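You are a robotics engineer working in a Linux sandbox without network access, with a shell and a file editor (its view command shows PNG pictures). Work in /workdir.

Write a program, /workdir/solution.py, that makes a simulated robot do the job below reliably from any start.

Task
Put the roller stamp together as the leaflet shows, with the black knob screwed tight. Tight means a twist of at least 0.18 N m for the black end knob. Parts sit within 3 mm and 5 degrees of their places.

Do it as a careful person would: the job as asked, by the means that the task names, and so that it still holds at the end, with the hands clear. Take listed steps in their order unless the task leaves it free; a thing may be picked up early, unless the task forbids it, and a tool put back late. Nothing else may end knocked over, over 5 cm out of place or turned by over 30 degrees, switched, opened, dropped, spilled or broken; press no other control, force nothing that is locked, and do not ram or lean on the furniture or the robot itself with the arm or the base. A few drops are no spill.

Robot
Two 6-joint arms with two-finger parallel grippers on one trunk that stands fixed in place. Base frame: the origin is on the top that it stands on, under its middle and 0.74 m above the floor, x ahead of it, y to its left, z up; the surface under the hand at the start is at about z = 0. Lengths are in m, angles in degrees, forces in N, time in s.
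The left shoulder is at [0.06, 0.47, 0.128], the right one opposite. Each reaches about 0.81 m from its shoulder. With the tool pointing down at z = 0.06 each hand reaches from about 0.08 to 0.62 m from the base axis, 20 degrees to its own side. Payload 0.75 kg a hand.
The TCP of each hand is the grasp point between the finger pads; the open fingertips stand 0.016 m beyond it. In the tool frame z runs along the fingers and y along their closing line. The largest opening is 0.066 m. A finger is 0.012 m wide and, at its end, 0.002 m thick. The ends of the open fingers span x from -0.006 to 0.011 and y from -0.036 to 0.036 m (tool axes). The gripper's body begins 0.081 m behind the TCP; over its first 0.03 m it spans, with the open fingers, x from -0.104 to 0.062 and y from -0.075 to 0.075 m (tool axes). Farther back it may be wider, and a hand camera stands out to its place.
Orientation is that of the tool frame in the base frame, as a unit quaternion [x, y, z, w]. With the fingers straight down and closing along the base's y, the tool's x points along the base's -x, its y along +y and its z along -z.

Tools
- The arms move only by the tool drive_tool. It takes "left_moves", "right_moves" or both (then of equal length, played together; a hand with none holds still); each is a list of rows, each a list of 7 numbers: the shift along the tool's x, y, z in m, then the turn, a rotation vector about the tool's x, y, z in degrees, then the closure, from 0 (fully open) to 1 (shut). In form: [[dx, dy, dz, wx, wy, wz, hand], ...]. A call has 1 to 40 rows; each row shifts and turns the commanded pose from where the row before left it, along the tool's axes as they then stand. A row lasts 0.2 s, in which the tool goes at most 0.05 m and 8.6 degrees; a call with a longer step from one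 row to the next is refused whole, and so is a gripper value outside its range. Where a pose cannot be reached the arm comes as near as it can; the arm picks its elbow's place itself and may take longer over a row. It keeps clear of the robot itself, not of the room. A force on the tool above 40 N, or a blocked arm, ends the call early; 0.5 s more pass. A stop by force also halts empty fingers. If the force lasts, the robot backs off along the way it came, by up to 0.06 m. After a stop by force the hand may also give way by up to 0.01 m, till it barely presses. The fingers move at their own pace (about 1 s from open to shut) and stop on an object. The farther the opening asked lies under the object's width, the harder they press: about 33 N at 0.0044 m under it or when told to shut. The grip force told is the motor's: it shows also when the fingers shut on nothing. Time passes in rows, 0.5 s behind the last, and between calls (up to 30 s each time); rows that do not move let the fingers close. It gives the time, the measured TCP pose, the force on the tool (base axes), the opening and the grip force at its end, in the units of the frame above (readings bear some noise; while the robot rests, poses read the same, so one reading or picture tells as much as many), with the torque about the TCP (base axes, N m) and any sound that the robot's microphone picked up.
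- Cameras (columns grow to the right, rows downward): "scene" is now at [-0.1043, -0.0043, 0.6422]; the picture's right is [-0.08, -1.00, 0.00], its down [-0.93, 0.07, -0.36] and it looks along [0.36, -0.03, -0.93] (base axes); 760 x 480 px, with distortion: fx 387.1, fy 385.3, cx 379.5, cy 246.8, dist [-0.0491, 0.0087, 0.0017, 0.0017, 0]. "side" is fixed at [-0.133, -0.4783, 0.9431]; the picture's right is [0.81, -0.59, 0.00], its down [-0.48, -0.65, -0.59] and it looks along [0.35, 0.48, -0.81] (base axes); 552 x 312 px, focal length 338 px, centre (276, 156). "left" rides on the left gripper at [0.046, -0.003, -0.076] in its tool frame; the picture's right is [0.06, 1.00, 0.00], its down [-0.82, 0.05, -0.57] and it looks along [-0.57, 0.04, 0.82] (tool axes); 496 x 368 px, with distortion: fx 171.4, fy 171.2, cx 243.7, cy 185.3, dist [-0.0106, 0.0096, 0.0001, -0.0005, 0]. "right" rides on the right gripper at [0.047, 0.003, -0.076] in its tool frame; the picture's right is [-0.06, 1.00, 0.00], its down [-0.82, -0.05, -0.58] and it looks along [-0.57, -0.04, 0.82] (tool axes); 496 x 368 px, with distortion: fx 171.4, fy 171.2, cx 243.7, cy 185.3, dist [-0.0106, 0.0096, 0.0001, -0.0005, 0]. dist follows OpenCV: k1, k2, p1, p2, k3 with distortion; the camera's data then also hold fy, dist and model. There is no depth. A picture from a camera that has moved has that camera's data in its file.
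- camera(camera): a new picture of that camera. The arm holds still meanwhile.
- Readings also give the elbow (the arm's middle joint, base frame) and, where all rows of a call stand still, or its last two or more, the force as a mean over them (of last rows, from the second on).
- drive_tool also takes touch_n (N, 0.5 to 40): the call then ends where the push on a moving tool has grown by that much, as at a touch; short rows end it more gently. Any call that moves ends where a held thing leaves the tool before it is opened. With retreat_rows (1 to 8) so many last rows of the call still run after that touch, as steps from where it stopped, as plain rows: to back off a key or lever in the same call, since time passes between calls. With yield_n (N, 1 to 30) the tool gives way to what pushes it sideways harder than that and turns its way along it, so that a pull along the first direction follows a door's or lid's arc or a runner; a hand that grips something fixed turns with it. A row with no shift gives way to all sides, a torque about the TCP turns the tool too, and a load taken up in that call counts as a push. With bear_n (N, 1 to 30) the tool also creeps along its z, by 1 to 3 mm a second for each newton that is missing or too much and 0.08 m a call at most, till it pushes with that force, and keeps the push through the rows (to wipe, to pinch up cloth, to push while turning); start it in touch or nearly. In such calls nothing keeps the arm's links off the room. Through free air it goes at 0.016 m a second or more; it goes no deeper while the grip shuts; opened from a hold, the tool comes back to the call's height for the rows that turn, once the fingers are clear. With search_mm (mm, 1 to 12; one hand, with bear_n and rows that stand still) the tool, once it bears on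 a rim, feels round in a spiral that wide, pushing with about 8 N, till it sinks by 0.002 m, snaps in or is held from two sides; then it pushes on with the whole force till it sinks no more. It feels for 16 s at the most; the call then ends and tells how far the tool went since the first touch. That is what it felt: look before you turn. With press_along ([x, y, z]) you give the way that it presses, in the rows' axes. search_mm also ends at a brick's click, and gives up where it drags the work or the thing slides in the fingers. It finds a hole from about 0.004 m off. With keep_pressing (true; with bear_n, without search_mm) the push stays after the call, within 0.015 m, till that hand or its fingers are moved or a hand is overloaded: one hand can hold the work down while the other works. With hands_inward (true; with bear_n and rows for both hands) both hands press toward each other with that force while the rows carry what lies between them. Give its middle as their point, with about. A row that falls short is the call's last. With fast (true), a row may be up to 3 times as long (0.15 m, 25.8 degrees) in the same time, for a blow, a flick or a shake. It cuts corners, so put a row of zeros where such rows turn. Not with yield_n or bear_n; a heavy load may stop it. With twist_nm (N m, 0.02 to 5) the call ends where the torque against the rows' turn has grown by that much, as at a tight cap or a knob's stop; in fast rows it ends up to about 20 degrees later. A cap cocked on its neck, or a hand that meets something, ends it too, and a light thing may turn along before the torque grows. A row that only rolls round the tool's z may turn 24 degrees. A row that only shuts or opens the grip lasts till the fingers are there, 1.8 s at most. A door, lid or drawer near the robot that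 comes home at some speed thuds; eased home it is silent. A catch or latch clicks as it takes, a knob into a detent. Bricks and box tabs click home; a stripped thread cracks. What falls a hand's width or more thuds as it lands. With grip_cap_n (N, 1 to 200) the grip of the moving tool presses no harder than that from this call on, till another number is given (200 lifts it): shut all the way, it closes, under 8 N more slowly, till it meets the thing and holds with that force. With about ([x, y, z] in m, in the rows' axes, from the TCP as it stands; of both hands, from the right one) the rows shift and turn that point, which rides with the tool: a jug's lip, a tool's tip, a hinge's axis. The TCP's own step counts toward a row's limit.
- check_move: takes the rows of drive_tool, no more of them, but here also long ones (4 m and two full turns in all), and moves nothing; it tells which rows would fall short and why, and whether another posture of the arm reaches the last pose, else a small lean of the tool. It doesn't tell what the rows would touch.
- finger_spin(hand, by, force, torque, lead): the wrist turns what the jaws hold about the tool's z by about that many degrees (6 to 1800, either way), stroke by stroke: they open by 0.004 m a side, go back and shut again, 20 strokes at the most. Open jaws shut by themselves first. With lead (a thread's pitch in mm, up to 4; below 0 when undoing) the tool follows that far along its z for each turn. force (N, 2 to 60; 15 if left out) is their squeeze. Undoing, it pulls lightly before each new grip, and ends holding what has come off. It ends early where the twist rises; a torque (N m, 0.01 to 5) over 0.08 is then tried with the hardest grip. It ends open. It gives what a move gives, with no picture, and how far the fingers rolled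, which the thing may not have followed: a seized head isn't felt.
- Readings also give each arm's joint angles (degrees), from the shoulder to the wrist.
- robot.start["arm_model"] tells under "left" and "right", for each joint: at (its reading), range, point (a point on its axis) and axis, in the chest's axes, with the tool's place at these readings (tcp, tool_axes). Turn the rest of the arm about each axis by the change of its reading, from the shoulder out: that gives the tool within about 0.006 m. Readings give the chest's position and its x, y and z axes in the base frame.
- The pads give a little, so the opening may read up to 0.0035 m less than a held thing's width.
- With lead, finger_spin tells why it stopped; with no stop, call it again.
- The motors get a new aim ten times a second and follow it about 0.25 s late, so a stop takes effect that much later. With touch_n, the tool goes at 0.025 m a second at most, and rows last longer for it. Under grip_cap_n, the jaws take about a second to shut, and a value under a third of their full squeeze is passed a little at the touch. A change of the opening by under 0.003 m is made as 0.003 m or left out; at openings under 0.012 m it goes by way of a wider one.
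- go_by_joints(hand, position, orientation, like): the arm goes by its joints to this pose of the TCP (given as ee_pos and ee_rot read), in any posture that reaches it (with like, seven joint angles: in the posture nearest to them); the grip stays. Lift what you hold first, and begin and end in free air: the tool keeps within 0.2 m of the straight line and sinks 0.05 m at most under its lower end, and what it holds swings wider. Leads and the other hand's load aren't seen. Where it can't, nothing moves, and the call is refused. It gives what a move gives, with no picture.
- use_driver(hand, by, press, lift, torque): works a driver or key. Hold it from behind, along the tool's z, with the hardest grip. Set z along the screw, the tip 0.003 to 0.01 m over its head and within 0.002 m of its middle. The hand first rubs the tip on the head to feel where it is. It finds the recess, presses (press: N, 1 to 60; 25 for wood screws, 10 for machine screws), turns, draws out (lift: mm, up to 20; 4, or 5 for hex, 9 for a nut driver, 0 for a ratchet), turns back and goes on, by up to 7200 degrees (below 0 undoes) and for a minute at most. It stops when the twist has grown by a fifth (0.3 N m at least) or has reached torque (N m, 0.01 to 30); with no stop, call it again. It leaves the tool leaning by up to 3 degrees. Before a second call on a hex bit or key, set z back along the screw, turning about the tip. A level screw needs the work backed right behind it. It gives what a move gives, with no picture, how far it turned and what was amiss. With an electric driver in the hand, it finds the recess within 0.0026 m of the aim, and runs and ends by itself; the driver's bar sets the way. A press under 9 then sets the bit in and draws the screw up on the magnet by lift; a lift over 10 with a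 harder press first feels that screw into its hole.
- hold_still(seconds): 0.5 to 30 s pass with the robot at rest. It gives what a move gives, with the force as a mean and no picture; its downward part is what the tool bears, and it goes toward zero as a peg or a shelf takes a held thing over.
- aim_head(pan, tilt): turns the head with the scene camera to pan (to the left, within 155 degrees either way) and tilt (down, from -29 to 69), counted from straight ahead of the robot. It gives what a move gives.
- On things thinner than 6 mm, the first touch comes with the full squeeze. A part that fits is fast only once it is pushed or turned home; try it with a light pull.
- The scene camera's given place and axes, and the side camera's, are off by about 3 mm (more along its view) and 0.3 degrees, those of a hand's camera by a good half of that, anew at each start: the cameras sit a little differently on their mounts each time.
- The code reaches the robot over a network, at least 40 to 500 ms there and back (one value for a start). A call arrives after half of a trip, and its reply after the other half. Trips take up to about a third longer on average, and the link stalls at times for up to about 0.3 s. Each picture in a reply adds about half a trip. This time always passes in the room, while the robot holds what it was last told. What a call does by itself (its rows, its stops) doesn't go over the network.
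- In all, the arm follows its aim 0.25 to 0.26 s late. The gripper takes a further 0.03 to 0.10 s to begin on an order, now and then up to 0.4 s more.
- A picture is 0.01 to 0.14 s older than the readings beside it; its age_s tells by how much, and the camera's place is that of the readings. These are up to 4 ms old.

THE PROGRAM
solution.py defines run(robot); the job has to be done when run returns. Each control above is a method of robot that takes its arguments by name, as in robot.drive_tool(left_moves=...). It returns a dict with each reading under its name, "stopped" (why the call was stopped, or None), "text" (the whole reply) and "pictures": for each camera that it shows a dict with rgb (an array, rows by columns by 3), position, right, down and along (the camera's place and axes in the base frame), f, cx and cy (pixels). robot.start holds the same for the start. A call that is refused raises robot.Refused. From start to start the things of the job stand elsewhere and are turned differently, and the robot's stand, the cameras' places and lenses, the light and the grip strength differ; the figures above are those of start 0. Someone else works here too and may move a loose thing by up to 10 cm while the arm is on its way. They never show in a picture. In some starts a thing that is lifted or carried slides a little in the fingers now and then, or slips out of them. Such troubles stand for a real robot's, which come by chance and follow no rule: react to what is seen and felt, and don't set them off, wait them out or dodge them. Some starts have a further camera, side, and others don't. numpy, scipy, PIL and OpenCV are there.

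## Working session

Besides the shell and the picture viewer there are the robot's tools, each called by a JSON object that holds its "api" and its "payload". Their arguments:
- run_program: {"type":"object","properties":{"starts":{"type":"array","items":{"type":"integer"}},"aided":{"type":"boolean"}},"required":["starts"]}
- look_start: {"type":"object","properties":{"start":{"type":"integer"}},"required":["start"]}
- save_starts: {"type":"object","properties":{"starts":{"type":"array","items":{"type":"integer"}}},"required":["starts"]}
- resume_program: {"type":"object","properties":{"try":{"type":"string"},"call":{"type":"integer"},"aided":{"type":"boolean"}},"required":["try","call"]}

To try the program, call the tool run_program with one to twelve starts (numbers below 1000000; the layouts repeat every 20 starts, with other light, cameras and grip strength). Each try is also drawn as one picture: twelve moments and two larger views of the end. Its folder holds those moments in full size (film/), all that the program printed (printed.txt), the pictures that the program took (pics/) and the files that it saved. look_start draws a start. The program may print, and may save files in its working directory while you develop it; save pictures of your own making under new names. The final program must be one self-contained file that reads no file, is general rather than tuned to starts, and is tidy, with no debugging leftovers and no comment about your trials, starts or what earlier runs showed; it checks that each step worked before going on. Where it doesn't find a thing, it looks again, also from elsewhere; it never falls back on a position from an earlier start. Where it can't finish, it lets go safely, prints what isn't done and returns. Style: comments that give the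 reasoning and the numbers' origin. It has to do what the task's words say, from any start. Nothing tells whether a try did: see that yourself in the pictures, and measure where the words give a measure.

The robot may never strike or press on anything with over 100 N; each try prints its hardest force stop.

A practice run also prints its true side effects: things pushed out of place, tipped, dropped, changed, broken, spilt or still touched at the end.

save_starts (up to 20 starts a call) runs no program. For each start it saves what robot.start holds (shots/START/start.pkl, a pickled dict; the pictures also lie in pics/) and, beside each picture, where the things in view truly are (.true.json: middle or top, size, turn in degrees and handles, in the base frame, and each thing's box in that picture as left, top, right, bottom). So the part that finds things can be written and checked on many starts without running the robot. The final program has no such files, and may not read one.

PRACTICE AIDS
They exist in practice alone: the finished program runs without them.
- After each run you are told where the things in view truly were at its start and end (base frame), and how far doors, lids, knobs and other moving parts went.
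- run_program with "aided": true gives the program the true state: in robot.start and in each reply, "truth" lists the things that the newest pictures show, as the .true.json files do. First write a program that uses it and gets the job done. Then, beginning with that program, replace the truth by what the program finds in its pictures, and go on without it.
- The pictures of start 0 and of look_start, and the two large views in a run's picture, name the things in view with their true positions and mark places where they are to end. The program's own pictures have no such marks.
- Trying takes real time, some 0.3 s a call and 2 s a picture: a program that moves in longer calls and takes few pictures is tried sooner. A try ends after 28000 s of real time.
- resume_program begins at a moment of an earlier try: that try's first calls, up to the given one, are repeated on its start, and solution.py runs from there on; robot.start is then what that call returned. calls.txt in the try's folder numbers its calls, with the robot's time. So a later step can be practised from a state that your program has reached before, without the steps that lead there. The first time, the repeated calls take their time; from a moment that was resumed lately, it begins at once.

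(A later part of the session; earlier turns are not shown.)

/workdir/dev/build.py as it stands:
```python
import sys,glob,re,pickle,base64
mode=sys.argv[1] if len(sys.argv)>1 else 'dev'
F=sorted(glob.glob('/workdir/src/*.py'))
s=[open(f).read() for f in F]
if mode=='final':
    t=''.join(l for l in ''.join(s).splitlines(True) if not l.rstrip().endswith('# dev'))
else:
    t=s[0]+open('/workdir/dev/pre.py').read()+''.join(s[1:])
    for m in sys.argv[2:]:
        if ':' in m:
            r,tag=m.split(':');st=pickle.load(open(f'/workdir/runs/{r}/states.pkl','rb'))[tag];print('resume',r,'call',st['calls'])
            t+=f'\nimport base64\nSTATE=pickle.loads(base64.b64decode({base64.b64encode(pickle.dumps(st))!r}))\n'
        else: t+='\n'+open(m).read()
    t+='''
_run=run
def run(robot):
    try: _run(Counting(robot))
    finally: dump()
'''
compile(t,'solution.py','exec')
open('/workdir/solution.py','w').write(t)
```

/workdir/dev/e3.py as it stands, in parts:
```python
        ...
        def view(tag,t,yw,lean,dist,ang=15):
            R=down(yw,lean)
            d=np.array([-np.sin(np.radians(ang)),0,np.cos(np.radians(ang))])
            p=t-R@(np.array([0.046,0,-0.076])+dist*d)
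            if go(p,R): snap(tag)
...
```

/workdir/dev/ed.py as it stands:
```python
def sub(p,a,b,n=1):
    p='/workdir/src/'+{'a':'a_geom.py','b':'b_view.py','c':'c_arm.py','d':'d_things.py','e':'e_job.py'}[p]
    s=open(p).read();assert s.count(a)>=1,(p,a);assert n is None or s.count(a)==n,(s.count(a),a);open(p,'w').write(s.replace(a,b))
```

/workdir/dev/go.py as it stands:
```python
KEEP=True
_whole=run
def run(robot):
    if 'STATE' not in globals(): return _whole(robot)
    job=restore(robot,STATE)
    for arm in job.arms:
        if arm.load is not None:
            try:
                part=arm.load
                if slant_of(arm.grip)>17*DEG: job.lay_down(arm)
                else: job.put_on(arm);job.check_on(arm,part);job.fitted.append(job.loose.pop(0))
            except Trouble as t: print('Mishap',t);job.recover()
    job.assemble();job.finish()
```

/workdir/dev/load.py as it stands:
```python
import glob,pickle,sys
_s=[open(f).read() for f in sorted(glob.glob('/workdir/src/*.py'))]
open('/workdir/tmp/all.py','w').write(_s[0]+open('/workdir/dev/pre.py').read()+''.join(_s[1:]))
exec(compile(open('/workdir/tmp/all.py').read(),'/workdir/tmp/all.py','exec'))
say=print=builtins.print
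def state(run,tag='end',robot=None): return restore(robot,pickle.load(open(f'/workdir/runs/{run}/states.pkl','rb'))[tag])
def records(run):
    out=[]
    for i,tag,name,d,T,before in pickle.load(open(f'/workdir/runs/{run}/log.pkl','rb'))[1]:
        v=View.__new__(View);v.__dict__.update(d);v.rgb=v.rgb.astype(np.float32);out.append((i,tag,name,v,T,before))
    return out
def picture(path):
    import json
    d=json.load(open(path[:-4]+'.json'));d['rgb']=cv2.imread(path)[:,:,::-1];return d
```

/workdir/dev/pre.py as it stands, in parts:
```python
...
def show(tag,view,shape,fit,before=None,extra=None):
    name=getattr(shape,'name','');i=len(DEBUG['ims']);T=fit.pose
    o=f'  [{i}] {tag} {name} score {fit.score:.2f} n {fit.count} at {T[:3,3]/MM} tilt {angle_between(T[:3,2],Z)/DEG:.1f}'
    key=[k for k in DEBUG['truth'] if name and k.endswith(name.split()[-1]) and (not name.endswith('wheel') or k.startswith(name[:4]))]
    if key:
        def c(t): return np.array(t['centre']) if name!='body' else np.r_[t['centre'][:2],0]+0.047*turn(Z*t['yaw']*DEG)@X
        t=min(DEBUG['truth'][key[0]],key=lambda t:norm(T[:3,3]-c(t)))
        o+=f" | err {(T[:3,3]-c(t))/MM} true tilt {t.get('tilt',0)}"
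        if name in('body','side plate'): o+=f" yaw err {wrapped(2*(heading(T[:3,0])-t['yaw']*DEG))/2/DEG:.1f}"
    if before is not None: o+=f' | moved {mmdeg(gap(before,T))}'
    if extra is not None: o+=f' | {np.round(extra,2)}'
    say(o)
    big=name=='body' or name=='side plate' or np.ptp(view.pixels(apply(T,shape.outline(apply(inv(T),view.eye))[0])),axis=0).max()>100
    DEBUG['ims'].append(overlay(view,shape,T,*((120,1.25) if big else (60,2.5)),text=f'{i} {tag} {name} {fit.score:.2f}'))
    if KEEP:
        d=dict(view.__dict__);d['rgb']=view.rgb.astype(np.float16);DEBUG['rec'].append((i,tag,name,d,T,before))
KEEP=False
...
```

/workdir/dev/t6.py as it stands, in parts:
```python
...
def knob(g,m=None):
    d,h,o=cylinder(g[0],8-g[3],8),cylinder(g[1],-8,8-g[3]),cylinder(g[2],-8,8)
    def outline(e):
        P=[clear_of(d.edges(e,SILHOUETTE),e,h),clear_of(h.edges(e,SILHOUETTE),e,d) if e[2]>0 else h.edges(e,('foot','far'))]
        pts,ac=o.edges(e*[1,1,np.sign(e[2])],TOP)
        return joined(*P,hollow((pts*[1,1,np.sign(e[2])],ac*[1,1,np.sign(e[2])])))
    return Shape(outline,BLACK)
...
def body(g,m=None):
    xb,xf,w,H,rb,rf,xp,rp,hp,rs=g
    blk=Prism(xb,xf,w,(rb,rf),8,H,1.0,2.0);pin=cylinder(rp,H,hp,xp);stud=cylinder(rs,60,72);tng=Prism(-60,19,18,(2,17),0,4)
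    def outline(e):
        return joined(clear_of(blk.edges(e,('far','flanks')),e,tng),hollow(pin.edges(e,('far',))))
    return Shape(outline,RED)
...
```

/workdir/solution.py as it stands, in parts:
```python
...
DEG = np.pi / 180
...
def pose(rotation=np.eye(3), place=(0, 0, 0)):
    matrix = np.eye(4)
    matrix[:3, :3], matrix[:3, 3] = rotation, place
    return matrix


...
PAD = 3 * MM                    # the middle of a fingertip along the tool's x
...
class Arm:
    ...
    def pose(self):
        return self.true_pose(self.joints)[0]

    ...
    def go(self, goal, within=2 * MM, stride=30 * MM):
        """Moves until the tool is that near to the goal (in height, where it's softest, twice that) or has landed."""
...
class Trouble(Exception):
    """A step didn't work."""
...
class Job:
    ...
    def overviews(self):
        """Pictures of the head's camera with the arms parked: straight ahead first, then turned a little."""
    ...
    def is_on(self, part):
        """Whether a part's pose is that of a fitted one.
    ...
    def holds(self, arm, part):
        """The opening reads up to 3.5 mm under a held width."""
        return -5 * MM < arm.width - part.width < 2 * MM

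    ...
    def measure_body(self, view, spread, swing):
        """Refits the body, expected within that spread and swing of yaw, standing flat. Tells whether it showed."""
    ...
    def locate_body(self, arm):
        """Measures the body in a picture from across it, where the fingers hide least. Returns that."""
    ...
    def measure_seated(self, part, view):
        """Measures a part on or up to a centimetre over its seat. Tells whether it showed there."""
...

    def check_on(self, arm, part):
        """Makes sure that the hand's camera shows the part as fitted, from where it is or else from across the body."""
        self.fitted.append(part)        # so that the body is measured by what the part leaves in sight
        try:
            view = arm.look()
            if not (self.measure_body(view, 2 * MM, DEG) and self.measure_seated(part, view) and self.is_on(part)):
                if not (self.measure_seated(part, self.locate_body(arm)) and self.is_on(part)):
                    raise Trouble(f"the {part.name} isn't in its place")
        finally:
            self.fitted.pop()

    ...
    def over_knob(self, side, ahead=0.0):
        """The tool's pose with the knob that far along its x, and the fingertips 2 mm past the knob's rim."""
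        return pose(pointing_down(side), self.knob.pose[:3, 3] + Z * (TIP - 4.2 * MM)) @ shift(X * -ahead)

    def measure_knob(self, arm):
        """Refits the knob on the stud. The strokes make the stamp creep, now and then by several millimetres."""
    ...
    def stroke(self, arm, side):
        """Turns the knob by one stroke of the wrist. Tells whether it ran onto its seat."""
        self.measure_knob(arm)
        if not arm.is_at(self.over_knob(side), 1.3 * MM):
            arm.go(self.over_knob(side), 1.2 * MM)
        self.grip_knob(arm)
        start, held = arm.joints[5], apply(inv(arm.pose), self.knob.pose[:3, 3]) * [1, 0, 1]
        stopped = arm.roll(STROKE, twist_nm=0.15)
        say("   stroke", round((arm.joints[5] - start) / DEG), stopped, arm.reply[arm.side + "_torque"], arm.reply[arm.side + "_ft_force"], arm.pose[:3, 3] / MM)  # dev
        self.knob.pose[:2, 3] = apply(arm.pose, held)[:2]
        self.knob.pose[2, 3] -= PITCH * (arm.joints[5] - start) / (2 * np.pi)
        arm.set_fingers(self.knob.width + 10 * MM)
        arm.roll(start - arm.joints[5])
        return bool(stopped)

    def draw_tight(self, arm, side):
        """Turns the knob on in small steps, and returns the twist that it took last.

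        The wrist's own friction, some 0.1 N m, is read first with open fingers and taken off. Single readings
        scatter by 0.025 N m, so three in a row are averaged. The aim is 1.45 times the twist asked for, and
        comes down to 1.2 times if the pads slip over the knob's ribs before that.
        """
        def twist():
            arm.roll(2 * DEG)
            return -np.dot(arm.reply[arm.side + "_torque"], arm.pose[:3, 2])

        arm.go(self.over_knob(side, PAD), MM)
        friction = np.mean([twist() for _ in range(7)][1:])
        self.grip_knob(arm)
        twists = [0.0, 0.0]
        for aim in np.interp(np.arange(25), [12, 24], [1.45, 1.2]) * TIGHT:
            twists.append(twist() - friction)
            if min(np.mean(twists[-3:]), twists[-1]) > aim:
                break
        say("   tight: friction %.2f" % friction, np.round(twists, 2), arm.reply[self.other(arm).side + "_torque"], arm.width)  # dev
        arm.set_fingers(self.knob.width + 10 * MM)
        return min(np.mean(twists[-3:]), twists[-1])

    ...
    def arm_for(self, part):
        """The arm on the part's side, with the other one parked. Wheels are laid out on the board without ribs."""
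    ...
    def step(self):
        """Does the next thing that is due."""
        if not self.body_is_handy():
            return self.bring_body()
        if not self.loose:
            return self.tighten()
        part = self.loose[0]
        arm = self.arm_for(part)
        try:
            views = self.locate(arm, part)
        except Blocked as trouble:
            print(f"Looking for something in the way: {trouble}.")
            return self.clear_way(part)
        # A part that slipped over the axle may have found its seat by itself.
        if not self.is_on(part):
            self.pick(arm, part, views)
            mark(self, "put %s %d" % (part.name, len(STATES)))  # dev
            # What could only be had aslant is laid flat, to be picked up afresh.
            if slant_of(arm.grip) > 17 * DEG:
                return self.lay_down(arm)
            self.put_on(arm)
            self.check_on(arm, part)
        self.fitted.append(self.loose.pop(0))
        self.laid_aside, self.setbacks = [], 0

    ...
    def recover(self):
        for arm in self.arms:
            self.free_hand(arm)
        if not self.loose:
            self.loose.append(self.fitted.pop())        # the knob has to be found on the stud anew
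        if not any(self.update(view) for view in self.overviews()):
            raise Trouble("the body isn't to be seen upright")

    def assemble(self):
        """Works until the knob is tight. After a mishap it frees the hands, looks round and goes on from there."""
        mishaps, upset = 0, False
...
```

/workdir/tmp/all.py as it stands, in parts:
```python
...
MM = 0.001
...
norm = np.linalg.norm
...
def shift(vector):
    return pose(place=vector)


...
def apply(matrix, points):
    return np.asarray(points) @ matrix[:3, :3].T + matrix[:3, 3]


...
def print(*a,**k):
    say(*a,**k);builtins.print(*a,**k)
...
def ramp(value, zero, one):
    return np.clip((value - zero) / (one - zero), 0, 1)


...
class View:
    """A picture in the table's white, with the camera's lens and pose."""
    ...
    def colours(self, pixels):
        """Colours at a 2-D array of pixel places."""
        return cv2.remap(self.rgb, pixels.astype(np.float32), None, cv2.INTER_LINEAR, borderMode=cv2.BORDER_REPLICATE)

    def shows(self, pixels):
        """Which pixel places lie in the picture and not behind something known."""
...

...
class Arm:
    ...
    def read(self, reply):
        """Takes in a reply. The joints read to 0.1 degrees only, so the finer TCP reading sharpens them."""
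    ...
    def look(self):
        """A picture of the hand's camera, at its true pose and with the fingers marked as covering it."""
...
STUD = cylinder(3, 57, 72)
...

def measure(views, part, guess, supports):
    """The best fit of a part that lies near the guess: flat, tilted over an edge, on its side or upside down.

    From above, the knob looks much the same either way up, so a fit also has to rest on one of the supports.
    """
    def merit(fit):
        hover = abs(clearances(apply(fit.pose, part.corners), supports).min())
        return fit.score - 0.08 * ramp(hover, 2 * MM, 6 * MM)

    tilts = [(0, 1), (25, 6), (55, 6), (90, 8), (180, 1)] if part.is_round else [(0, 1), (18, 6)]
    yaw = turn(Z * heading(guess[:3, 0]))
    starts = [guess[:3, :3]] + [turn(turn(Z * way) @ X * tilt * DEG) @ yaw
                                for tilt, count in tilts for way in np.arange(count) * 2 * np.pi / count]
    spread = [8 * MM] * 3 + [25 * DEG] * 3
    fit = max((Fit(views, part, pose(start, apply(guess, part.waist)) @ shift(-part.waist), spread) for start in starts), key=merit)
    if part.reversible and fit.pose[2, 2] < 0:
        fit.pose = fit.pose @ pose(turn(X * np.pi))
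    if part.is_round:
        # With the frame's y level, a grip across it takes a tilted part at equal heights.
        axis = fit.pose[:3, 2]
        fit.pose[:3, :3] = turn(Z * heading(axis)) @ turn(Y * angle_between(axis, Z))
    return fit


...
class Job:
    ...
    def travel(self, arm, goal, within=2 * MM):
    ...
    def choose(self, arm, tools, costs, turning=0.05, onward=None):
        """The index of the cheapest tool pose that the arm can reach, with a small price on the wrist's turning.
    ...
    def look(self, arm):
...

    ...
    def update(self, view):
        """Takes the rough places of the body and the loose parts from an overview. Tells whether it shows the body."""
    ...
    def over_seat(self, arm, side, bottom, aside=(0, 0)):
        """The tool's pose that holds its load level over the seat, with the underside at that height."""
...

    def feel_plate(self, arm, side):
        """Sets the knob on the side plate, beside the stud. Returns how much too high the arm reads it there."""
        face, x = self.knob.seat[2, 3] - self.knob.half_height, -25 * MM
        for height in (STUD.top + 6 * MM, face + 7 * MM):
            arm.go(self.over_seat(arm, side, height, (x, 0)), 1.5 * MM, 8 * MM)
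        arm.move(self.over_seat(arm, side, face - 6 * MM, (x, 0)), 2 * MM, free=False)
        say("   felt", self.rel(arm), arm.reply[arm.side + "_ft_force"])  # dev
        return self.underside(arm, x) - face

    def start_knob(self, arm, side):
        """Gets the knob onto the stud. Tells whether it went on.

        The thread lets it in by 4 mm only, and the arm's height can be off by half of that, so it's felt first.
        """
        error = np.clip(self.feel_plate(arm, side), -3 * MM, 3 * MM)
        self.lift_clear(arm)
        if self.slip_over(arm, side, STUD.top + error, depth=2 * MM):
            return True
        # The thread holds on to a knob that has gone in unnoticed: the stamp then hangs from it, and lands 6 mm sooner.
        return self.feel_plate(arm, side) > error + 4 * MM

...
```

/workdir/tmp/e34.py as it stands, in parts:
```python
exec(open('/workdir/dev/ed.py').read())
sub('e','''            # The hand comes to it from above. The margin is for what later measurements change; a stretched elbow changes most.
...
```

View /workdir/tmp/a.png

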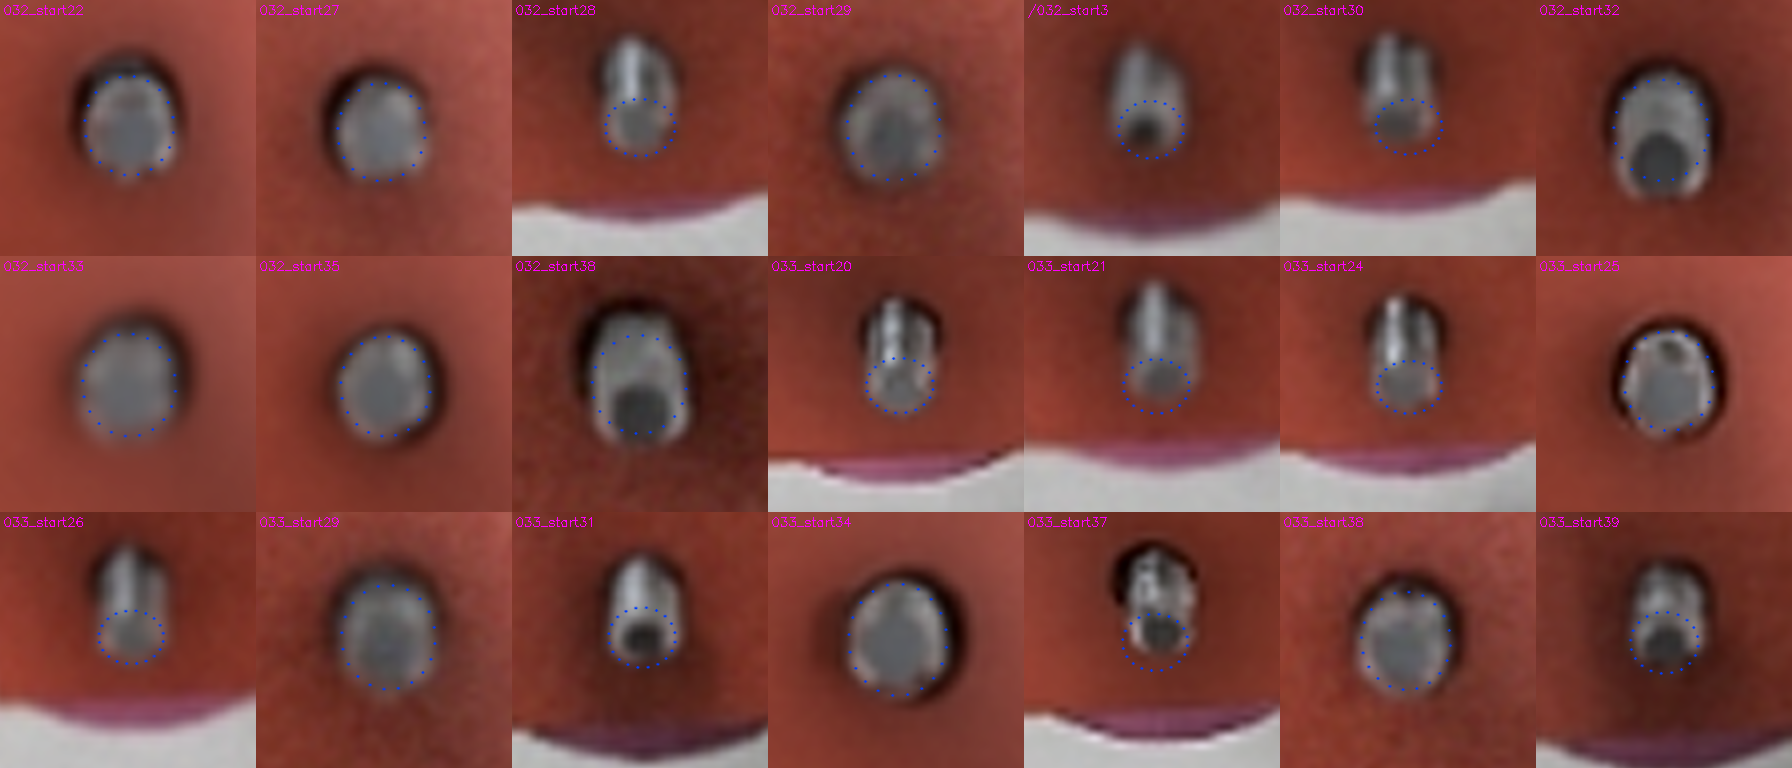

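```bash
cd /workdir && cat > tmp/e35.py <<'EOF'
exec(open('/workdir/dev/ed.py').read())
sub('d','''def measure(views, part, guess, supports):
''','''def find_stud(view, guess):
    """The stud's middle: the grey patch in the red side plate, within 6 mm of the guess. None if there is no such patch."""
    cell = 0.25 * MM
    offsets = np.stack(np.meshgrid(*[np.arange(-36, 37) * cell] * 2, [0.0]), -1)[:, :, 0]
    for radius in (9 * MM, 6 * MM):
        pixels = view.pixels(guess + offsets)
        red, green, _ = np.moveaxis(view.colours(pixels), -1, 0)
        grey = ramp((red - green) / (red + green + 0.01), 0.3, 0.12) * view.shows(pixels) * (norm(offsets, axis=-1) < radius)
        # Seen from straight above, the M6 stud covers 28 square millimetres.
        say("   stud area %.0f" % (grey.sum() * cell ** 2 / MM ** 2), end="")  # dev
        if not 10 < grey.sum() * (cell / MM) ** 2 < 80:
            return None
        guess = guess + np.tensordot(grey, offsets) / grey.sum()
    return guess


def measure(views, part, guess, supports):
''')
sub('e','''    def feel_plate(self, arm, side):
''','''    def sight_stud(self, arm, side):
        """Corrects the body's place by a picture from over the stud.

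        The side plate hides the block's front, and the block's rear alone leaves the stud unsure by some 3 mm.
        """
        tool, stud = self.over_seat(arm, side, STUD.top + 10 * MM), apply(self.body.pose, STUD.middle + Z * 2.5 * MM)
        way = (stud - (tool @ arm.mount)[:3, 3]) * [1, 1, 0]
        tools = [shift(share * way) @ tool for share in (1, 0.8, 0.6)]
        with contextlib.suppress(Blocked):
            self.travel(arm, tools[self.choose(arm, tools, np.arange(3.0))], 3 * MM)
            found = find_stud(self.look(arm), stud)
            say("   stud moved", None if found is None else (found - stud) / MM)  # dev
            if found is not None:
                self.body.pose = shift(found - stud) @ self.body.pose

    def feel_plate(self, arm, side):
''')
sub('e','''        error = np.clip(self.feel_plate(arm, side), -3 * MM, 3 * MM)
''','''        self.sight_stud(arm, side)
        error = np.clip(self.feel_plate(arm, side), -3 * MM, 3 * MM)
''')
EOF
python tmp/e35.py; cat > tmp/c17.py <<'EOF'
exec(open('/workdir/dev/load.py').read())
for name,d,B,P in pickle.load(open('/workdir/tmp/stud.pkl','rb')):
    v=View.__new__(View);v.__dict__.update(d)
    stud=apply(B,STUD.middle+Z*2.5*MM)
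    f=find_stud(v,stud);say=lambda *a,**k:None
    F=[find_stud(v,stud+w*4.5*MM) for w in(X,-X,Y,-Y)];say=print
    print(' ',name,((v.eye-stud)/MM).round(),None if f is None else ((f-stud)[:2]/MM).round(1),[None if g is None else round(norm(g-f)/MM,1) for g in F])
EOF
python tmp/c17.py
```

```text
   stud area 40   stud area 40  032_start22 [ -2. -12. 108.] [-0.4 -0.3] [np.float64(0.0), np.float64(0.0), np.float64(0.0), np.float64(0.0)]
   stud area 38   stud area 38  032_start27 [ -1. -13. 111.] [0.4 1.1] [np.float64(0.0), np.float64(0.0), np.float64(0.0), np.float64(0.0)]
   stud area 71   stud area 69  032_start28 [ 10.  68. 102.] [-0.8  1.5] [np.float64(0.1), np.float64(0.0), np.float64(0.1), np.float64(1.7)]
   stud area 40   stud area 40  032_start29 [ -3. -13. 105.] [ 0.2 -0.7] [np.float64(0.0), np.float64(0.0), np.float64(0.0), np.float64(0.0)]
   stud area 69   stud area 68  /032_start3 [ 12.  59. 117.] [-0.1  1.5] [np.float64(0.0), np.float64(0.0), np.float64(0.0), np.float64(0.6)]
   stud area 68   stud area 66  032_start30 [ 13.  69. 108.] [-0.2  1.5] [np.float64(0.0), np.float64(0.0), np.float64(0.0), np.float64(1.5)]
   stud area 45   stud area 45  032_start32 [ -8. -26.  99.] [-0.3  0.5] [np.float64(0.0), np.float64(0.0), np.float64(0.0), np.float64(0.0)]
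   stud area 41   stud area 41  032_start33 [ -6. -12. 103.] [ 0.5 -0.1] [np.float64(0.0), np.float64(0.0), np.float64(0.0), np.float64(0.0)]
   stud area 38   stud area 38  032_start35 [ -4. -11. 108.] [0.7 0.6] [np.float64(0.0), np.float64(0.0), np.float64(0.0), np.float64(0.0)]
   stud area 52   stud area 52  032_start38 [ -7. -32.  97.] [-0.4  0.1] [np.float64(0.0), np.float64(0.0), np.float64(0.0), np.float64(0.0)]
   stud area 71   stud area 68  033_start20 [ 12.  69. 106.] [-0.5 -0.4] [np.float64(0.1), np.float64(0.0), np.float64(0.4), np.float64(0.3)]
   stud area 72   stud area 69  033_start21 [ 12.  71. 108.] [-0.1  1.6] [np.float64(0.1), np.float64(0.1), np.float64(0.0), np.float64(1.6)]
   stud area 72   stud area 68  033_start24 [ 11.  74. 109.] [-0.4  1.4] [np.float64(0.1), np.float64(0.1), np.float64(0.1), np.float64(1.5)]
   stud area 36   stud area 36  033_start25 [ -2. -15. 108.] [ 0.4 -0.5] [np.float64(0.0), np.float64(0.0), np.float64(0.0), np.float64(0.0)]
   stud area 70   stud area 67  033_start26 [ 12.  72. 110.] [0.1 0.9] [np.float64(0.0), np.float64(0.1), np.float64(0.1), np.float64(0.8)]
   stud area 42   stud area 42  033_start29 [ -2. -13. 103.] [-0.1 -0.1] [np.float64(0.0), np.float64(0.0), np.float64(0.0), np.float64(0.0)]
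   stud area 66   stud area 65  033_start31 [ 11.  53. 116.] [-0.5  0.7] [np.float64(0.0), np.float64(0.0), np.float64(0.0), np.float64(0.1)]
   stud area 36   stud area 36  033_start34 [ -2.  -9. 101.] [-0.3 -0.2] [np.float64(0.0), np.float64(0.0), np.float64(0.0), np.float64(0.0)]
   stud area 61   stud area 61  033_start37 [ 11.  61. 115.] [-0.1  1.3] [np.float64(0.0), np.float64(0.0), np.float64(0.0), np.float64(0.3)]
   stud area 39   stud area 39  033_start38 [ -6. -13. 107.] [0.2 0.2] [np.float64(0.0), np.float64(0.0), np.float64(0.0), np.float64(0.0)]
   stud area 60   stud area 60  033_start39 [ 11.  51. 115.] [-0.3  0.5] [np.float64(0.0), np.float64(0.0), np.float64(0.0), np.float64(0.0)]
```

```bash
cd /workdir && cat > tmp/e36.py <<'EOF'
exec(open('/workdir/dev/ed.py').read())
sub('d','''        # Seen from straight above, the M6 stud covers 28 square millimetres.
''','''        # Seen from straight above, the stud and the hole round it cover 40 square millimetres.
''')
sub('d','if not 10 < grey.sum() * (cell / MM) ** 2 < 80:','if not 15 < grey.sum() * (cell / MM) ** 2 < 80:')
sub('e','''        self.knob.pose[:2, 3] = apply(arm.pose, held)[:2]
''','''        if self.holds(arm, self.knob):      # a knob that has run tight can squeeze out of the fingers
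            self.knob.pose[:2, 3] = apply(arm.pose, held)[:2]
''')
sub('e','''        arm.go(self.over_knob(side, PAD), MM)
''','''        self.measure_knob(arm)
        arm.go(self.over_knob(side, PAD), MM)
''')
sub('e','''    def check_on(self, arm, part):
        """Makes sure that the hand's camera shows the part as fitted, from where it is or else from across the body."""
        self.fitted.append(part)        # so that the body is measured by what the part leaves in sight
        try:
            view = arm.look()
            if not (self.measure_body(view, 2 * MM, DEG) and self.measure_seated(part, view) and self.is_on(part)):
                if not (self.measure_seated(part, self.locate_body(arm)) and self.is_on(part)):
                    raise Trouble(f"the {part.name} isn't in its place")
''','''    def shows_on(self, part, view):
        return self.measure_seated(part, view) and self.is_on(part)

    def check_on(self, arm, part):
        """Makes sure that the hand's camera shows the part as fitted, from where it is or else from across the body."""
        self.fitted.append(part)        # so that the body is measured by what the part leaves in sight
        try:
            view = arm.look()
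            if not (self.measure_body(view, 2 * MM, DEG) and self.shows_on(part, view)
                    or self.shows_on(part, self.locate_body(arm))):
                raise Trouble(f"the {part.name} isn't in its place")
''')
sub('e','''        if not self.loose:
            self.loose.append(self.fitted.pop())        # the knob has to be found on the stud anew
        if not any(self.update(view) for view in self.overviews()):
            raise Trouble("the body isn't to be seen upright")
''','''        if not any(self.update(view) for view in self.overviews()):
            raise Trouble("the body isn't to be seen upright")
        if not self.loose and not self.shows_on(self.knob, self.locate_body(self.arm_for(self.body))):
            self.loose.append(self.fitted.pop())
''')
s=open('/workdir/dev/pre.py').read()
s=s.replace("d['rgb']=view.rgb.astype(np.float16)","d['rgb']=cv2.imencode('.jpg',np.clip(view.rgb*160+0.5,0,255).astype(np.uint8),[1,98,cv2.IMWRITE_JPEG_SAMPLING_FACTOR,cv2.IMWRITE_JPEG_SAMPLING_FACTOR_444])[1];d['covered']=cv2.imencode('.png',view.covered)[1]")
open('/workdir/dev/pre.py','w').write(s)
s=open('/workdir/dev/load.py').read()
s=s.replace("v.rgb=v.rgb.astype(np.float32);","v.rgb,v.covered=(v.rgb.astype(np.float32),v.covered) if v.rgb.ndim==3 else (cv2.imdecode(v.rgb,1).astype(np.float32)/160,cv2.imdecode(v.covered,0));")
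open('/workdir/dev/load.py','w').write(s)
EOF
python tmp/e36.py; python -c "
import cv2,numpy as np
print(cv2.imencode('.jpg',np.zeros((10,10,3),np.uint8),[1,98,cv2.IMWRITE_JPEG_SAMPLING_FACTOR,cv2.IMWRITE_JPEG_SAMPLING_FACTOR_444])[1].shape)"; python dev/build.py dev dev/go.py; cp -r src tmp/src_034; python -m pyflakes solution.py 2>&1 | head
```

```text
(636,)
python3.13: No module named pyflakes
```

{"api": "run_program", "payload": {"starts": [27,31,23,36,41,42,48,50,52,53,55], "aided": true}}

```text
start 27: the program ran to its end; ended at 897 s after 605 calls; force stops 0; side effects: none; picture: runs/034_start27/film.png
truly, at the start (base frame, m): roller stamp body middle [0.215, 0.048, 0.036], turned -26.0 degrees; teal dot wheel middle [0.335, 0.2, 0.015], turned -87.0 degrees; white spacer middle [0.219, -0.334, 0.013], turned 38.0 degrees; yellow star wheel middle [0.189, 0.164, 0.015], turned 87.0 degrees; white spacer middle [0.281, -0.194, 0.013], turned 136.0 degrees; pink heart wheel middle [0.167, 0.316, 0.015], turned -176.0 degrees; side plate middle [0.341, -0.246, 0.019], turned -92.0 degrees; black end knob middle [0.269, -0.29, 0.017], turned 158.0 degrees; wheel board middle [0.257, 0.256, 0.005], turned -82.0 degrees; spacer board middle [0.274, -0.262, 0.009], turned -98.0 degrees
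truly, at the end (base frame, m): roller stamp body middle [0.218, 0.015, 0.036], turned -103.0 degrees; teal dot wheel middle [0.207, -0.032, 0.01], turned 64.0 degrees; white spacer middle [0.207, -0.032, 0.04], turned 109.0 degrees; yellow star wheel middle [0.207, -0.032, 0.03], turned -67.0 degrees; white spacer middle [0.207, -0.032, 0.02], turned 167.0 degrees; pink heart wheel middle [0.207, -0.032, 0.05], turned 102.0 degrees; side plate middle [0.213, -0.004, 0.059], turned 77.0 degrees; black end knob middle [0.207, -0.032, 0.07], turned -103.0 degrees; spacer board middle [0.273, -0.261, 0.009], turned -97.0 degrees; wheel board middle [0.257, 0.256, 0.005], turned -82.0 degrees
Done: the stamp is together, and the knob took 0.28 N m.

start 31: the program ran to its end; ended at 890 s after 613 calls; force stops 0; side effects: none; picture: runs/034_start31/film.png
truly, at the start (base frame, m): roller stamp body middle [0.262, 0.017, 0.036], turned -8.0 degrees; teal dot wheel middle [0.357, 0.204, 0.012], turned 170.0 degrees; white spacer middle [0.35, -0.217, 0.011], turned 44.0 degrees; yellow star wheel middle [0.307, 0.306, 0.015], turned 160.0 degrees; white spacer middle [0.209, -0.269, 0.013], turned -79.0 degrees; pink heart wheel middle [0.253, 0.221, 0.015], turned 97.0 degrees; side plate middle [0.281, -0.203, 0.017], turned 79.0 degrees; black end knob middle [0.284, -0.333, 0.017], turned 148.0 degrees; wheel board middle [0.247, 0.283, 0.005], turned -77.0 degrees; spacer board middle [0.262, -0.254, 0.009], turned -79.0 degrees; roller stamp leaflet middle [0.507, -0.041, 0.133], turned -91.0 degrees
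truly, at the end (base frame, m): roller stamp body middle [0.209, 0.012, 0.036], turned -100.0 degrees; teal dot wheel middle [0.201, -0.035, 0.01], turned -45.0 degrees; white spacer middle [0.201, -0.036, 0.04], turned 89.0 degrees; yellow star wheel middle [0.201, -0.035, 0.03], turned 140.0 degrees; white spacer middle [0.201, -0.035, 0.02], turned -34.0 degrees; pink heart wheel middle [0.201, -0.036, 0.05], turned 160.0 degrees; side plate middle [0.206, -0.007, 0.059], turned -99.0 degrees; black end knob middle [0.201, -0.035, 0.07], turned 0.0 degrees; wheel board middle [0.247, 0.283, 0.005], turned -77.0 degrees; spacer board middle [0.266, -0.252, 0.009], turned -79.0 degrees
Done: the stamp is together, and the knob took 0.28 N m.

start 23: the program ran to its end; ended at 802 s after 587 calls; force stops 0; side effects: none; picture: runs/034_start23/film.png
truly, at the start (base frame, m): roller stamp body middle [0.163, -0.046, 0.036], turned -125.0 degrees; teal dot wheel middle [0.24, 0.143, 0.015], turned -173.0 degrees; white spacer middle [0.21, -0.21, 0.013], turned -147.0 degrees; yellow star wheel middle [0.165, 0.263, 0.015], turned 140.0 degrees; white spacer middle [0.268, -0.371, 0.013], turned -11.0 degrees; pink heart wheel middle [0.139, 0.178, 0.015], turned 113.0 degrees; side plate middle [0.116, -0.27, 0.01], turned -51.0 degrees; black end knob middle [0.214, -0.309, 0.017], turned 75.0 degrees; spacer board middle [0.214, -0.286, 0.009], turned -86.0 degrees; wheel board middle [0.224, 0.194, 0.005], turned -88.0 degrees
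truly, at the end (base frame, m): roller stamp body middle [0.219, 0.016, 0.036], turned -100.0 degrees; teal dot wheel middle [0.21, -0.031, 0.01], turned -3.0 degrees; white spacer middle [0.21, -0.031, 0.02], turned -139.0 degrees; yellow star wheel middle [0.211, -0.032, 0.03], turned -126.0 degrees; white spacer middle [0.211, -0.032, 0.04], turned -50.0 degrees; pink heart wheel middle [0.211, -0.032, 0.05], turned -110.0 degrees; side plate middle [0.216, -0.004, 0.059], turned -100.0 degrees; black end knob middle [0.21, -0.032, 0.07], turned 45.0 degrees; spacer board middle [0.211, -0.288, 0.009], turned -87.0 degrees; wheel board middle [0.224, 0.194, 0.005], turned -88.0 degrees
Done: the stamp is together, and the knob took 0.27 N m.

start 36: the program ran to its end; ended at 878 s after 680 calls; force stops 0; side effects: none; picture: runs/034_start36/film.png
truly, at the start (base frame, m): roller stamp body middle [0.27, 0.058, 0.036], turned 51.0 degrees; teal dot wheel middle [0.183, 0.258, 0.015], turned -18.0 degrees; white spacer middle [0.235, -0.181, 0.013], turned -163.0 degrees; yellow star wheel middle [0.271, 0.327, 0.015], turned 145.0 degrees; white spacer middle [0.164, -0.263, 0.012], turned -27.0 degrees; pink heart wheel middle [0.196, 0.342, 0.015], turned 82.0 degrees; side plate middle [0.337, -0.194, 0.014], turned -144.0 degrees; black end knob middle [0.272, -0.093, 0.012], turned -25.0 degrees; roller stamp leaflet middle [0.53, 0.022, 0.133], turned -91.0 degrees; spacer board middle [0.238, -0.192, 0.009], turned -112.0 degrees; wheel board middle [0.268, 0.317, 0.005], turned -94.0 degrees
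truly, at the end (base frame, m): roller stamp body middle [0.215, 0.023, 0.036], turned -98.0 degrees; teal dot wheel middle [0.208, -0.025, 0.01], turned 89.0 degrees; white spacer middle [0.208, -0.025, 0.02], turned -148.0 degrees; yellow star wheel middle [0.208, -0.025, 0.03], turned 160.0 degrees; white spacer middle [0.209, -0.025, 0.04], turned -178.0 degrees; pink heart wheel middle [0.208, -0.025, 0.05], turned 58.0 degrees; side plate middle [0.213, 0.004, 0.059], turned 82.0 degrees; black end knob middle [0.208, -0.025, 0.07], turned -103.0 degrees; wheel board middle [0.269, 0.317, 0.005], turned -94.0 degrees; spacer board middle [0.238, -0.192, 0.009], turned -112.0 degrees
Done: the stamp is together, and the knob took 0.27 N m.

start 41: the program ran to its end; ended at 824 s after 577 calls; force stops 0; side effects: none; picture: runs/034_start41/film.png
truly, at the start (base frame, m): roller stamp body middle [0.187, 0.054, 0.036], turned -142.0 degrees; teal dot wheel middle [0.203, 0.326, 0.014], turned -66.0 degrees; white spacer middle [0.274, -0.16, 0.01], turned 66.0 degrees; yellow star wheel middle [0.337, 0.296, 0.015], turned 105.0 degrees; white spacer middle [0.297, -0.254, 0.013], turned -113.0 degrees; pink heart wheel middle [0.217, 0.189, 0.015], turned -140.0 degrees; side plate middle [0.201, -0.217, 0.012], turned 59.0 degrees; black end knob middle [0.181, -0.332, 0.017], turned -66.0 degrees; spacer board middle [0.254, -0.256, 0.009], turned -94.0 degrees; roller stamp leaflet middle [0.519, -0.103, 0.133], turned -90.0 degrees; wheel board middle [0.262, 0.225, 0.005], turned -95.0 degrees
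truly, at the end (base frame, m): roller stamp body middle [0.212, 0.014, 0.036], turned -102.0 degrees; teal dot wheel middle [0.202, -0.033, 0.01], turned -102.0 degrees; white spacer middle [0.202, -0.033, 0.04], turned -117.0 degrees; yellow star wheel middle [0.202, -0.033, 0.03], turned -101.0 degrees; white spacer middle [0.202, -0.033, 0.02], turned 77.0 degrees; pink heart wheel middle [0.202, -0.033, 0.05], turned -38.0 degrees; side plate middle [0.208, -0.005, 0.059], turned 78.0 degrees; black end knob middle [0.202, -0.033, 0.07], turned -176.0 degrees; spacer board middle [0.253, -0.256, 0.009], turned -94.0 degrees; wheel board middle [0.262, 0.225, 0.005], turned -95.0 degrees; roller stamp leaflet middle [0.519, -0.103, 0.133], turned -90.0 degrees
Done: the stamp is together, and the knob took 0.28 N m.

start 42: the program ran to its end; ended at 776 s after 594 calls; force stops 0; side effects: none; picture: runs/034_start42/film.png
truly, at the start (base frame, m): roller stamp body middle [0.186, 0.035, 0.036], turned 102.0 degrees; teal dot wheel middle [0.219, 0.206, 0.014], turned 115.0 degrees; white spacer middle [0.242, -0.281, 0.013], turned 21.0 degrees; yellow star wheel middle [0.293, 0.232, 0.015], turned -171.0 degrees; white spacer middle [0.118, -0.271, 0.013], turned 134.0 degrees; pink heart wheel middle [0.185, 0.336, 0.015], turned -17.0 degrees; side plate middle [0.193, -0.141, 0.012], turned -144.0 degrees; black end knob middle [0.154, -0.226, 0.017], turned 83.0 degrees; wheel board middle [0.216, 0.302, 0.005], turned -78.0 degrees; spacer board middle [0.205, -0.193, 0.009], turned -97.0 degrees; roller stamp leaflet middle [0.462, 0.043, 0.133], turned -91.0 degrees
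truly, at the end (base frame, m): roller stamp body middle [0.222, 0.029, 0.036], turned -100.0 degrees; teal dot wheel middle [0.215, -0.019, 0.01], turned 85.0 degrees; white spacer middle [0.215, -0.019, 0.02], turned 72.0 degrees; yellow star wheel middle [0.215, -0.018, 0.03], turned 7.0 degrees; white spacer middle [0.215, -0.019, 0.04], turned -15.0 degrees; pink heart wheel middle [0.214, -0.019, 0.05], turned -61.0 degrees; side plate middle [0.22, 0.009, 0.059], turned 80.0 degrees; black end knob middle [0.214, -0.018, 0.07], turned 79.0 degrees; wheel board middle [0.216, 0.302, 0.005], turned -78.0 degrees; spacer board middle [0.205, -0.193, 0.009], turned -97.0 degrees
Done: the stamp is together, and the knob took 0.28 N m.

start 48: the program ran to its end; ended at 866 s after 584 calls; force stops 0; side effects: none; picture: runs/034_start48/film.png
truly, at the start (base frame, m): roller stamp body middle [0.227, -0.037, 0.036], turned 105.0 degrees; teal dot wheel middle [0.193, 0.314, 0.015], turned -74.0 degrees; white spacer middle [0.258, -0.302, 0.013], turned 147.0 degrees; yellow star wheel middle [0.337, 0.161, 0.015], turned -100.0 degrees; white spacer middle [0.168, -0.298, 0.01], turned 165.0 degrees; pink heart wheel middle [0.258, 0.17, 0.015], turned 171.0 degrees; side plate middle [0.249, -0.237, 0.012], turned -165.0 degrees; black end knob middle [0.302, -0.154, 0.017], turned -49.0 degrees; spacer board middle [0.266, -0.235, 0.009], turned -91.0 degrees; wheel board middle [0.264, 0.228, 0.005], turned -94.0 degrees; roller stamp leaflet middle [0.5, -0.012, 0.133], turned -86.0 degrees
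truly, at the end (base frame, m): roller stamp body middle [0.211, 0.017, 0.036], turned -99.0 degrees; teal dot wheel middle [0.203, -0.03, 0.01], turned -115.0 degrees; white spacer middle [0.204, -0.031, 0.02], turned -151.0 degrees; yellow star wheel middle [0.203, -0.03, 0.03], turned 82.0 degrees; white spacer middle [0.203, -0.03, 0.04], turned 17.0 degrees; pink heart wheel middle [0.203, -0.03, 0.05], turned -16.0 degrees; side plate middle [0.208, -0.001, 0.059], turned -99.0 degrees; black end knob middle [0.203, -0.03, 0.07], turned -140.0 degrees; spacer board middle [0.267, -0.238, 0.009], turned -91.0 degrees; wheel board middle [0.264, 0.228, 0.005], turned -94.0 degrees
Done: the stamp is together, and the knob took 0.28 N m.

start 50: the program ran to its end; ended at 919 s after 674 calls; force stops 0; side effects: none; picture: runs/034_start50/film.png
truly, at the start (base frame, m): roller stamp body middle [0.175, -0.02, 0.036], turned -40.0 degrees; teal dot wheel middle [0.124, 0.285, 0.015], turned 22.0 degrees; white spacer middle [0.228, -0.285, 0.013], turned -26.0 degrees; yellow star wheel middle [0.272, 0.223, 0.015], turned -100.0 degrees; white spacer middle [0.155, -0.329, 0.013], turned 112.0 degrees; pink heart wheel middle [0.266, 0.145, 0.013], turned 53.0 degrees; side plate middle [0.265, -0.172, 0.02], turned 58.0 degrees; black end knob middle [0.13, -0.213, 0.017], turned 33.0 degrees; spacer board middle [0.213, -0.224, 0.009], turned -71.0 degrees; wheel board middle [0.216, 0.232, 0.005], turned -77.0 degrees; bearing board middle [0.45, 0.41, 0.689], turned -90.0 degrees; brass bearing block middle [0.375, 0.33, 0.696], turned -93.0 degrees
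truly, at the end (base frame, m): roller stamp body middle [0.206, 0.012, 0.036], turned -99.0 degrees; teal dot wheel middle [0.198, -0.036, 0.01], turned -92.0 degrees; white spacer middle [0.198, -0.036, 0.02], turned 31.0 degrees; yellow star wheel middle [0.198, -0.036, 0.03], turned 76.0 degrees; white spacer middle [0.198, -0.036, 0.04], turned -26.0 degrees; pink heart wheel middle [0.199, -0.036, 0.05], turned -144.0 degrees; side plate middle [0.202, -0.008, 0.059], turned -99.0 degrees; black end knob middle [0.199, -0.035, 0.07], turned -48.0 degrees; wheel board middle [0.216, 0.233, 0.005], turned -77.0 degrees; spacer board middle [0.213, -0.218, 0.009], turned -70.0 degrees
Mishap: the knob isn't in its place.
Done: the stamp is together, and the knob took 0.30 N m.

start 52: the program ran to its end; ended at 812 s after 576 calls; force stops 0; side effects: none; picture: runs/034_start52/film.png
truly, at the start (base frame, m): roller stamp body middle [0.137, -0.062, 0.036], turned -148.0 degrees; teal dot wheel middle [0.177, 0.174, 0.015], turned 130.0 degrees; white spacer middle [0.173, -0.288, 0.013], turned 61.0 degrees; yellow star wheel middle [0.26, 0.334, 0.015], turned -97.0 degrees; white spacer middle [0.203, -0.194, 0.013], turned -78.0 degrees; pink heart wheel middle [0.127, 0.3, 0.015], turned 129.0 degrees; side plate middle [0.246, -0.177, 0.012], turned -116.0 degrees; black end knob middle [0.154, -0.208, 0.017], turned -54.0 degrees; spacer board middle [0.238, -0.225, 0.009], turned -88.0 degrees; wheel board middle [0.219, 0.268, 0.005], turned -79.0 degrees
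truly, at the end (base frame, m): roller stamp body middle [0.215, 0.02, 0.036], turned -100.0 degrees; teal dot wheel middle [0.207, -0.027, 0.01], turned -62.0 degrees; white spacer middle [0.206, -0.027, 0.02], turned 111.0 degrees; yellow star wheel middle [0.206, -0.028, 0.03], turned -91.0 degrees; white spacer middle [0.206, -0.028, 0.04], turned -12.0 degrees; pink heart wheel middle [0.206, -0.028, 0.05], turned 114.0 degrees; side plate middle [0.211, 0.001, 0.059], turned -100.0 degrees; black end knob middle [0.206, -0.027, 0.07], turned -63.0 degrees; wheel board middle [0.219, 0.268, 0.005], turned -79.0 degrees; spacer board middle [0.241, -0.225, 0.009], turned -88.0 degrees
Done: the stamp is together, and the knob took 0.29 N m.

start 53: the program ran to its end; ended at 1093 s after 745 calls; force stops 0; side effects: none; picture: runs/034_start53/film.png
truly, at the start (base frame, m): roller stamp body middle [0.205, -0.043, 0.036], turned 87.0 degrees; teal dot wheel middle [0.299, 0.145, 0.015], turned 29.0 degrees; white spacer middle [0.173, -0.286, 0.013], turned 33.0 degrees; yellow star wheel middle [0.347, 0.262, 0.013], turned 2.0 degrees; white spacer middle [0.301, -0.362, 0.013], turned 128.0 degrees; pink heart wheel middle [0.194, 0.147, 0.015], turned 66.0 degrees; side plate middle [0.29, -0.24, 0.019], turned -25.0 degrees; black end knob middle [0.247, -0.337, 0.017], turned 96.0 degrees; spacer board middle [0.251, -0.281, 0.009], turned -84.0 degrees; roller stamp leaflet middle [0.472, -0.158, 0.133], turned -91.0 degrees; wheel board middle [0.237, 0.197, 0.005], turned -100.0 degrees; bearing board middle [0.5, 0.36, 0.689], turned -90.0 degrees
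truly, at the end (base frame, m): roller stamp body middle [0.221, 0.019, 0.036], turned -101.0 degrees; teal dot wheel middle [0.211, -0.028, 0.01], turned -161.0 degrees; white spacer middle [0.211, -0.028, 0.02], turned 180.0 degrees; yellow star wheel middle [0.211, -0.028, 0.03], turned -104.0 degrees; white spacer middle [0.211, -0.028, 0.04], turned -104.0 degrees; pink heart wheel middle [0.211, -0.028, 0.05], turned 178.0 degrees; side plate middle [0.217, 0.001, 0.059], turned 79.0 degrees; black end knob middle [0.211, -0.028, 0.07], turned 173.0 degrees; spacer board middle [0.251, -0.281, 0.009], turned -84.0 degrees; roller stamp leaflet middle [0.472, -0.158, 0.133], turned -91.0 degrees; wheel board middle [0.237, 0.197, 0.005], turned -100.0 degrees
Mishap: the right hand was stopped: stopped in row 33 (right hand): the held thing left the tool; the commanded pose is now the measured one.
Mishap: the fingers missed the knob.
Done: the stamp is together, and the knob took 0.27 N m.

start 55: the program ran to its end; ended at 837 s after 560 calls; force stops 0; side effects: none; picture: runs/034_start55/film.png
truly, at the start (base frame, m): roller stamp body middle [0.236, 0.054, 0.036], turned 51.0 degrees; teal dot wheel middle [0.282, 0.215, 0.015], turned 77.0 degrees; white spacer middle [0.132, -0.156, 0.013], turned -121.0 degrees; yellow star wheel middle [0.183, 0.381, 0.015], turned -79.0 degrees; white spacer middle [0.195, -0.203, 0.013], turned -140.0 degrees; pink heart wheel middle [0.136, 0.284, 0.015], turned -21.0 degrees; side plate middle [0.313, -0.175, 0.016], turned -12.0 degrees; black end knob middle [0.203, -0.11, 0.017], turned 64.0 degrees; spacer board middle [0.231, -0.15, 0.009], turned -60.0 degrees; roller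 stamp leaflet middle [0.472, -0.087, 0.133], turned -90.0 degrees; wheel board middle [0.222, 0.308, 0.005], turned -96.0 degrees
truly, at the end (base frame, m): roller stamp body middle [0.2, 0.038, 0.036], turned -100.0 degrees; teal dot wheel middle [0.192, -0.009, 0.01], turned 51.0 degrees; white spacer middle [0.192, -0.009, 0.04], turned -69.0 degrees; yellow star wheel middle [0.192, -0.009, 0.03], turned -144.0 degrees; white spacer middle [0.192, -0.009, 0.02], turned -125.0 degrees; pink heart wheel middle [0.192, -0.009, 0.05], turned -172.0 degrees; side plate middle [0.197, 0.019, 0.059], turned -99.0 degrees; black end knob middle [0.192, -0.009, 0.07], turned 66.0 degrees; wheel board middle [0.219, 0.306, 0.005], turned -96.0 degrees; spacer board middle [0.231, -0.15, 0.009], turned -60.0 degrees; roller stamp leaflet middle [0.472, -0.087, 0.133], turned -90.0 degrees
Done: the stamp is together, and the knob took 0.27 N m.
```

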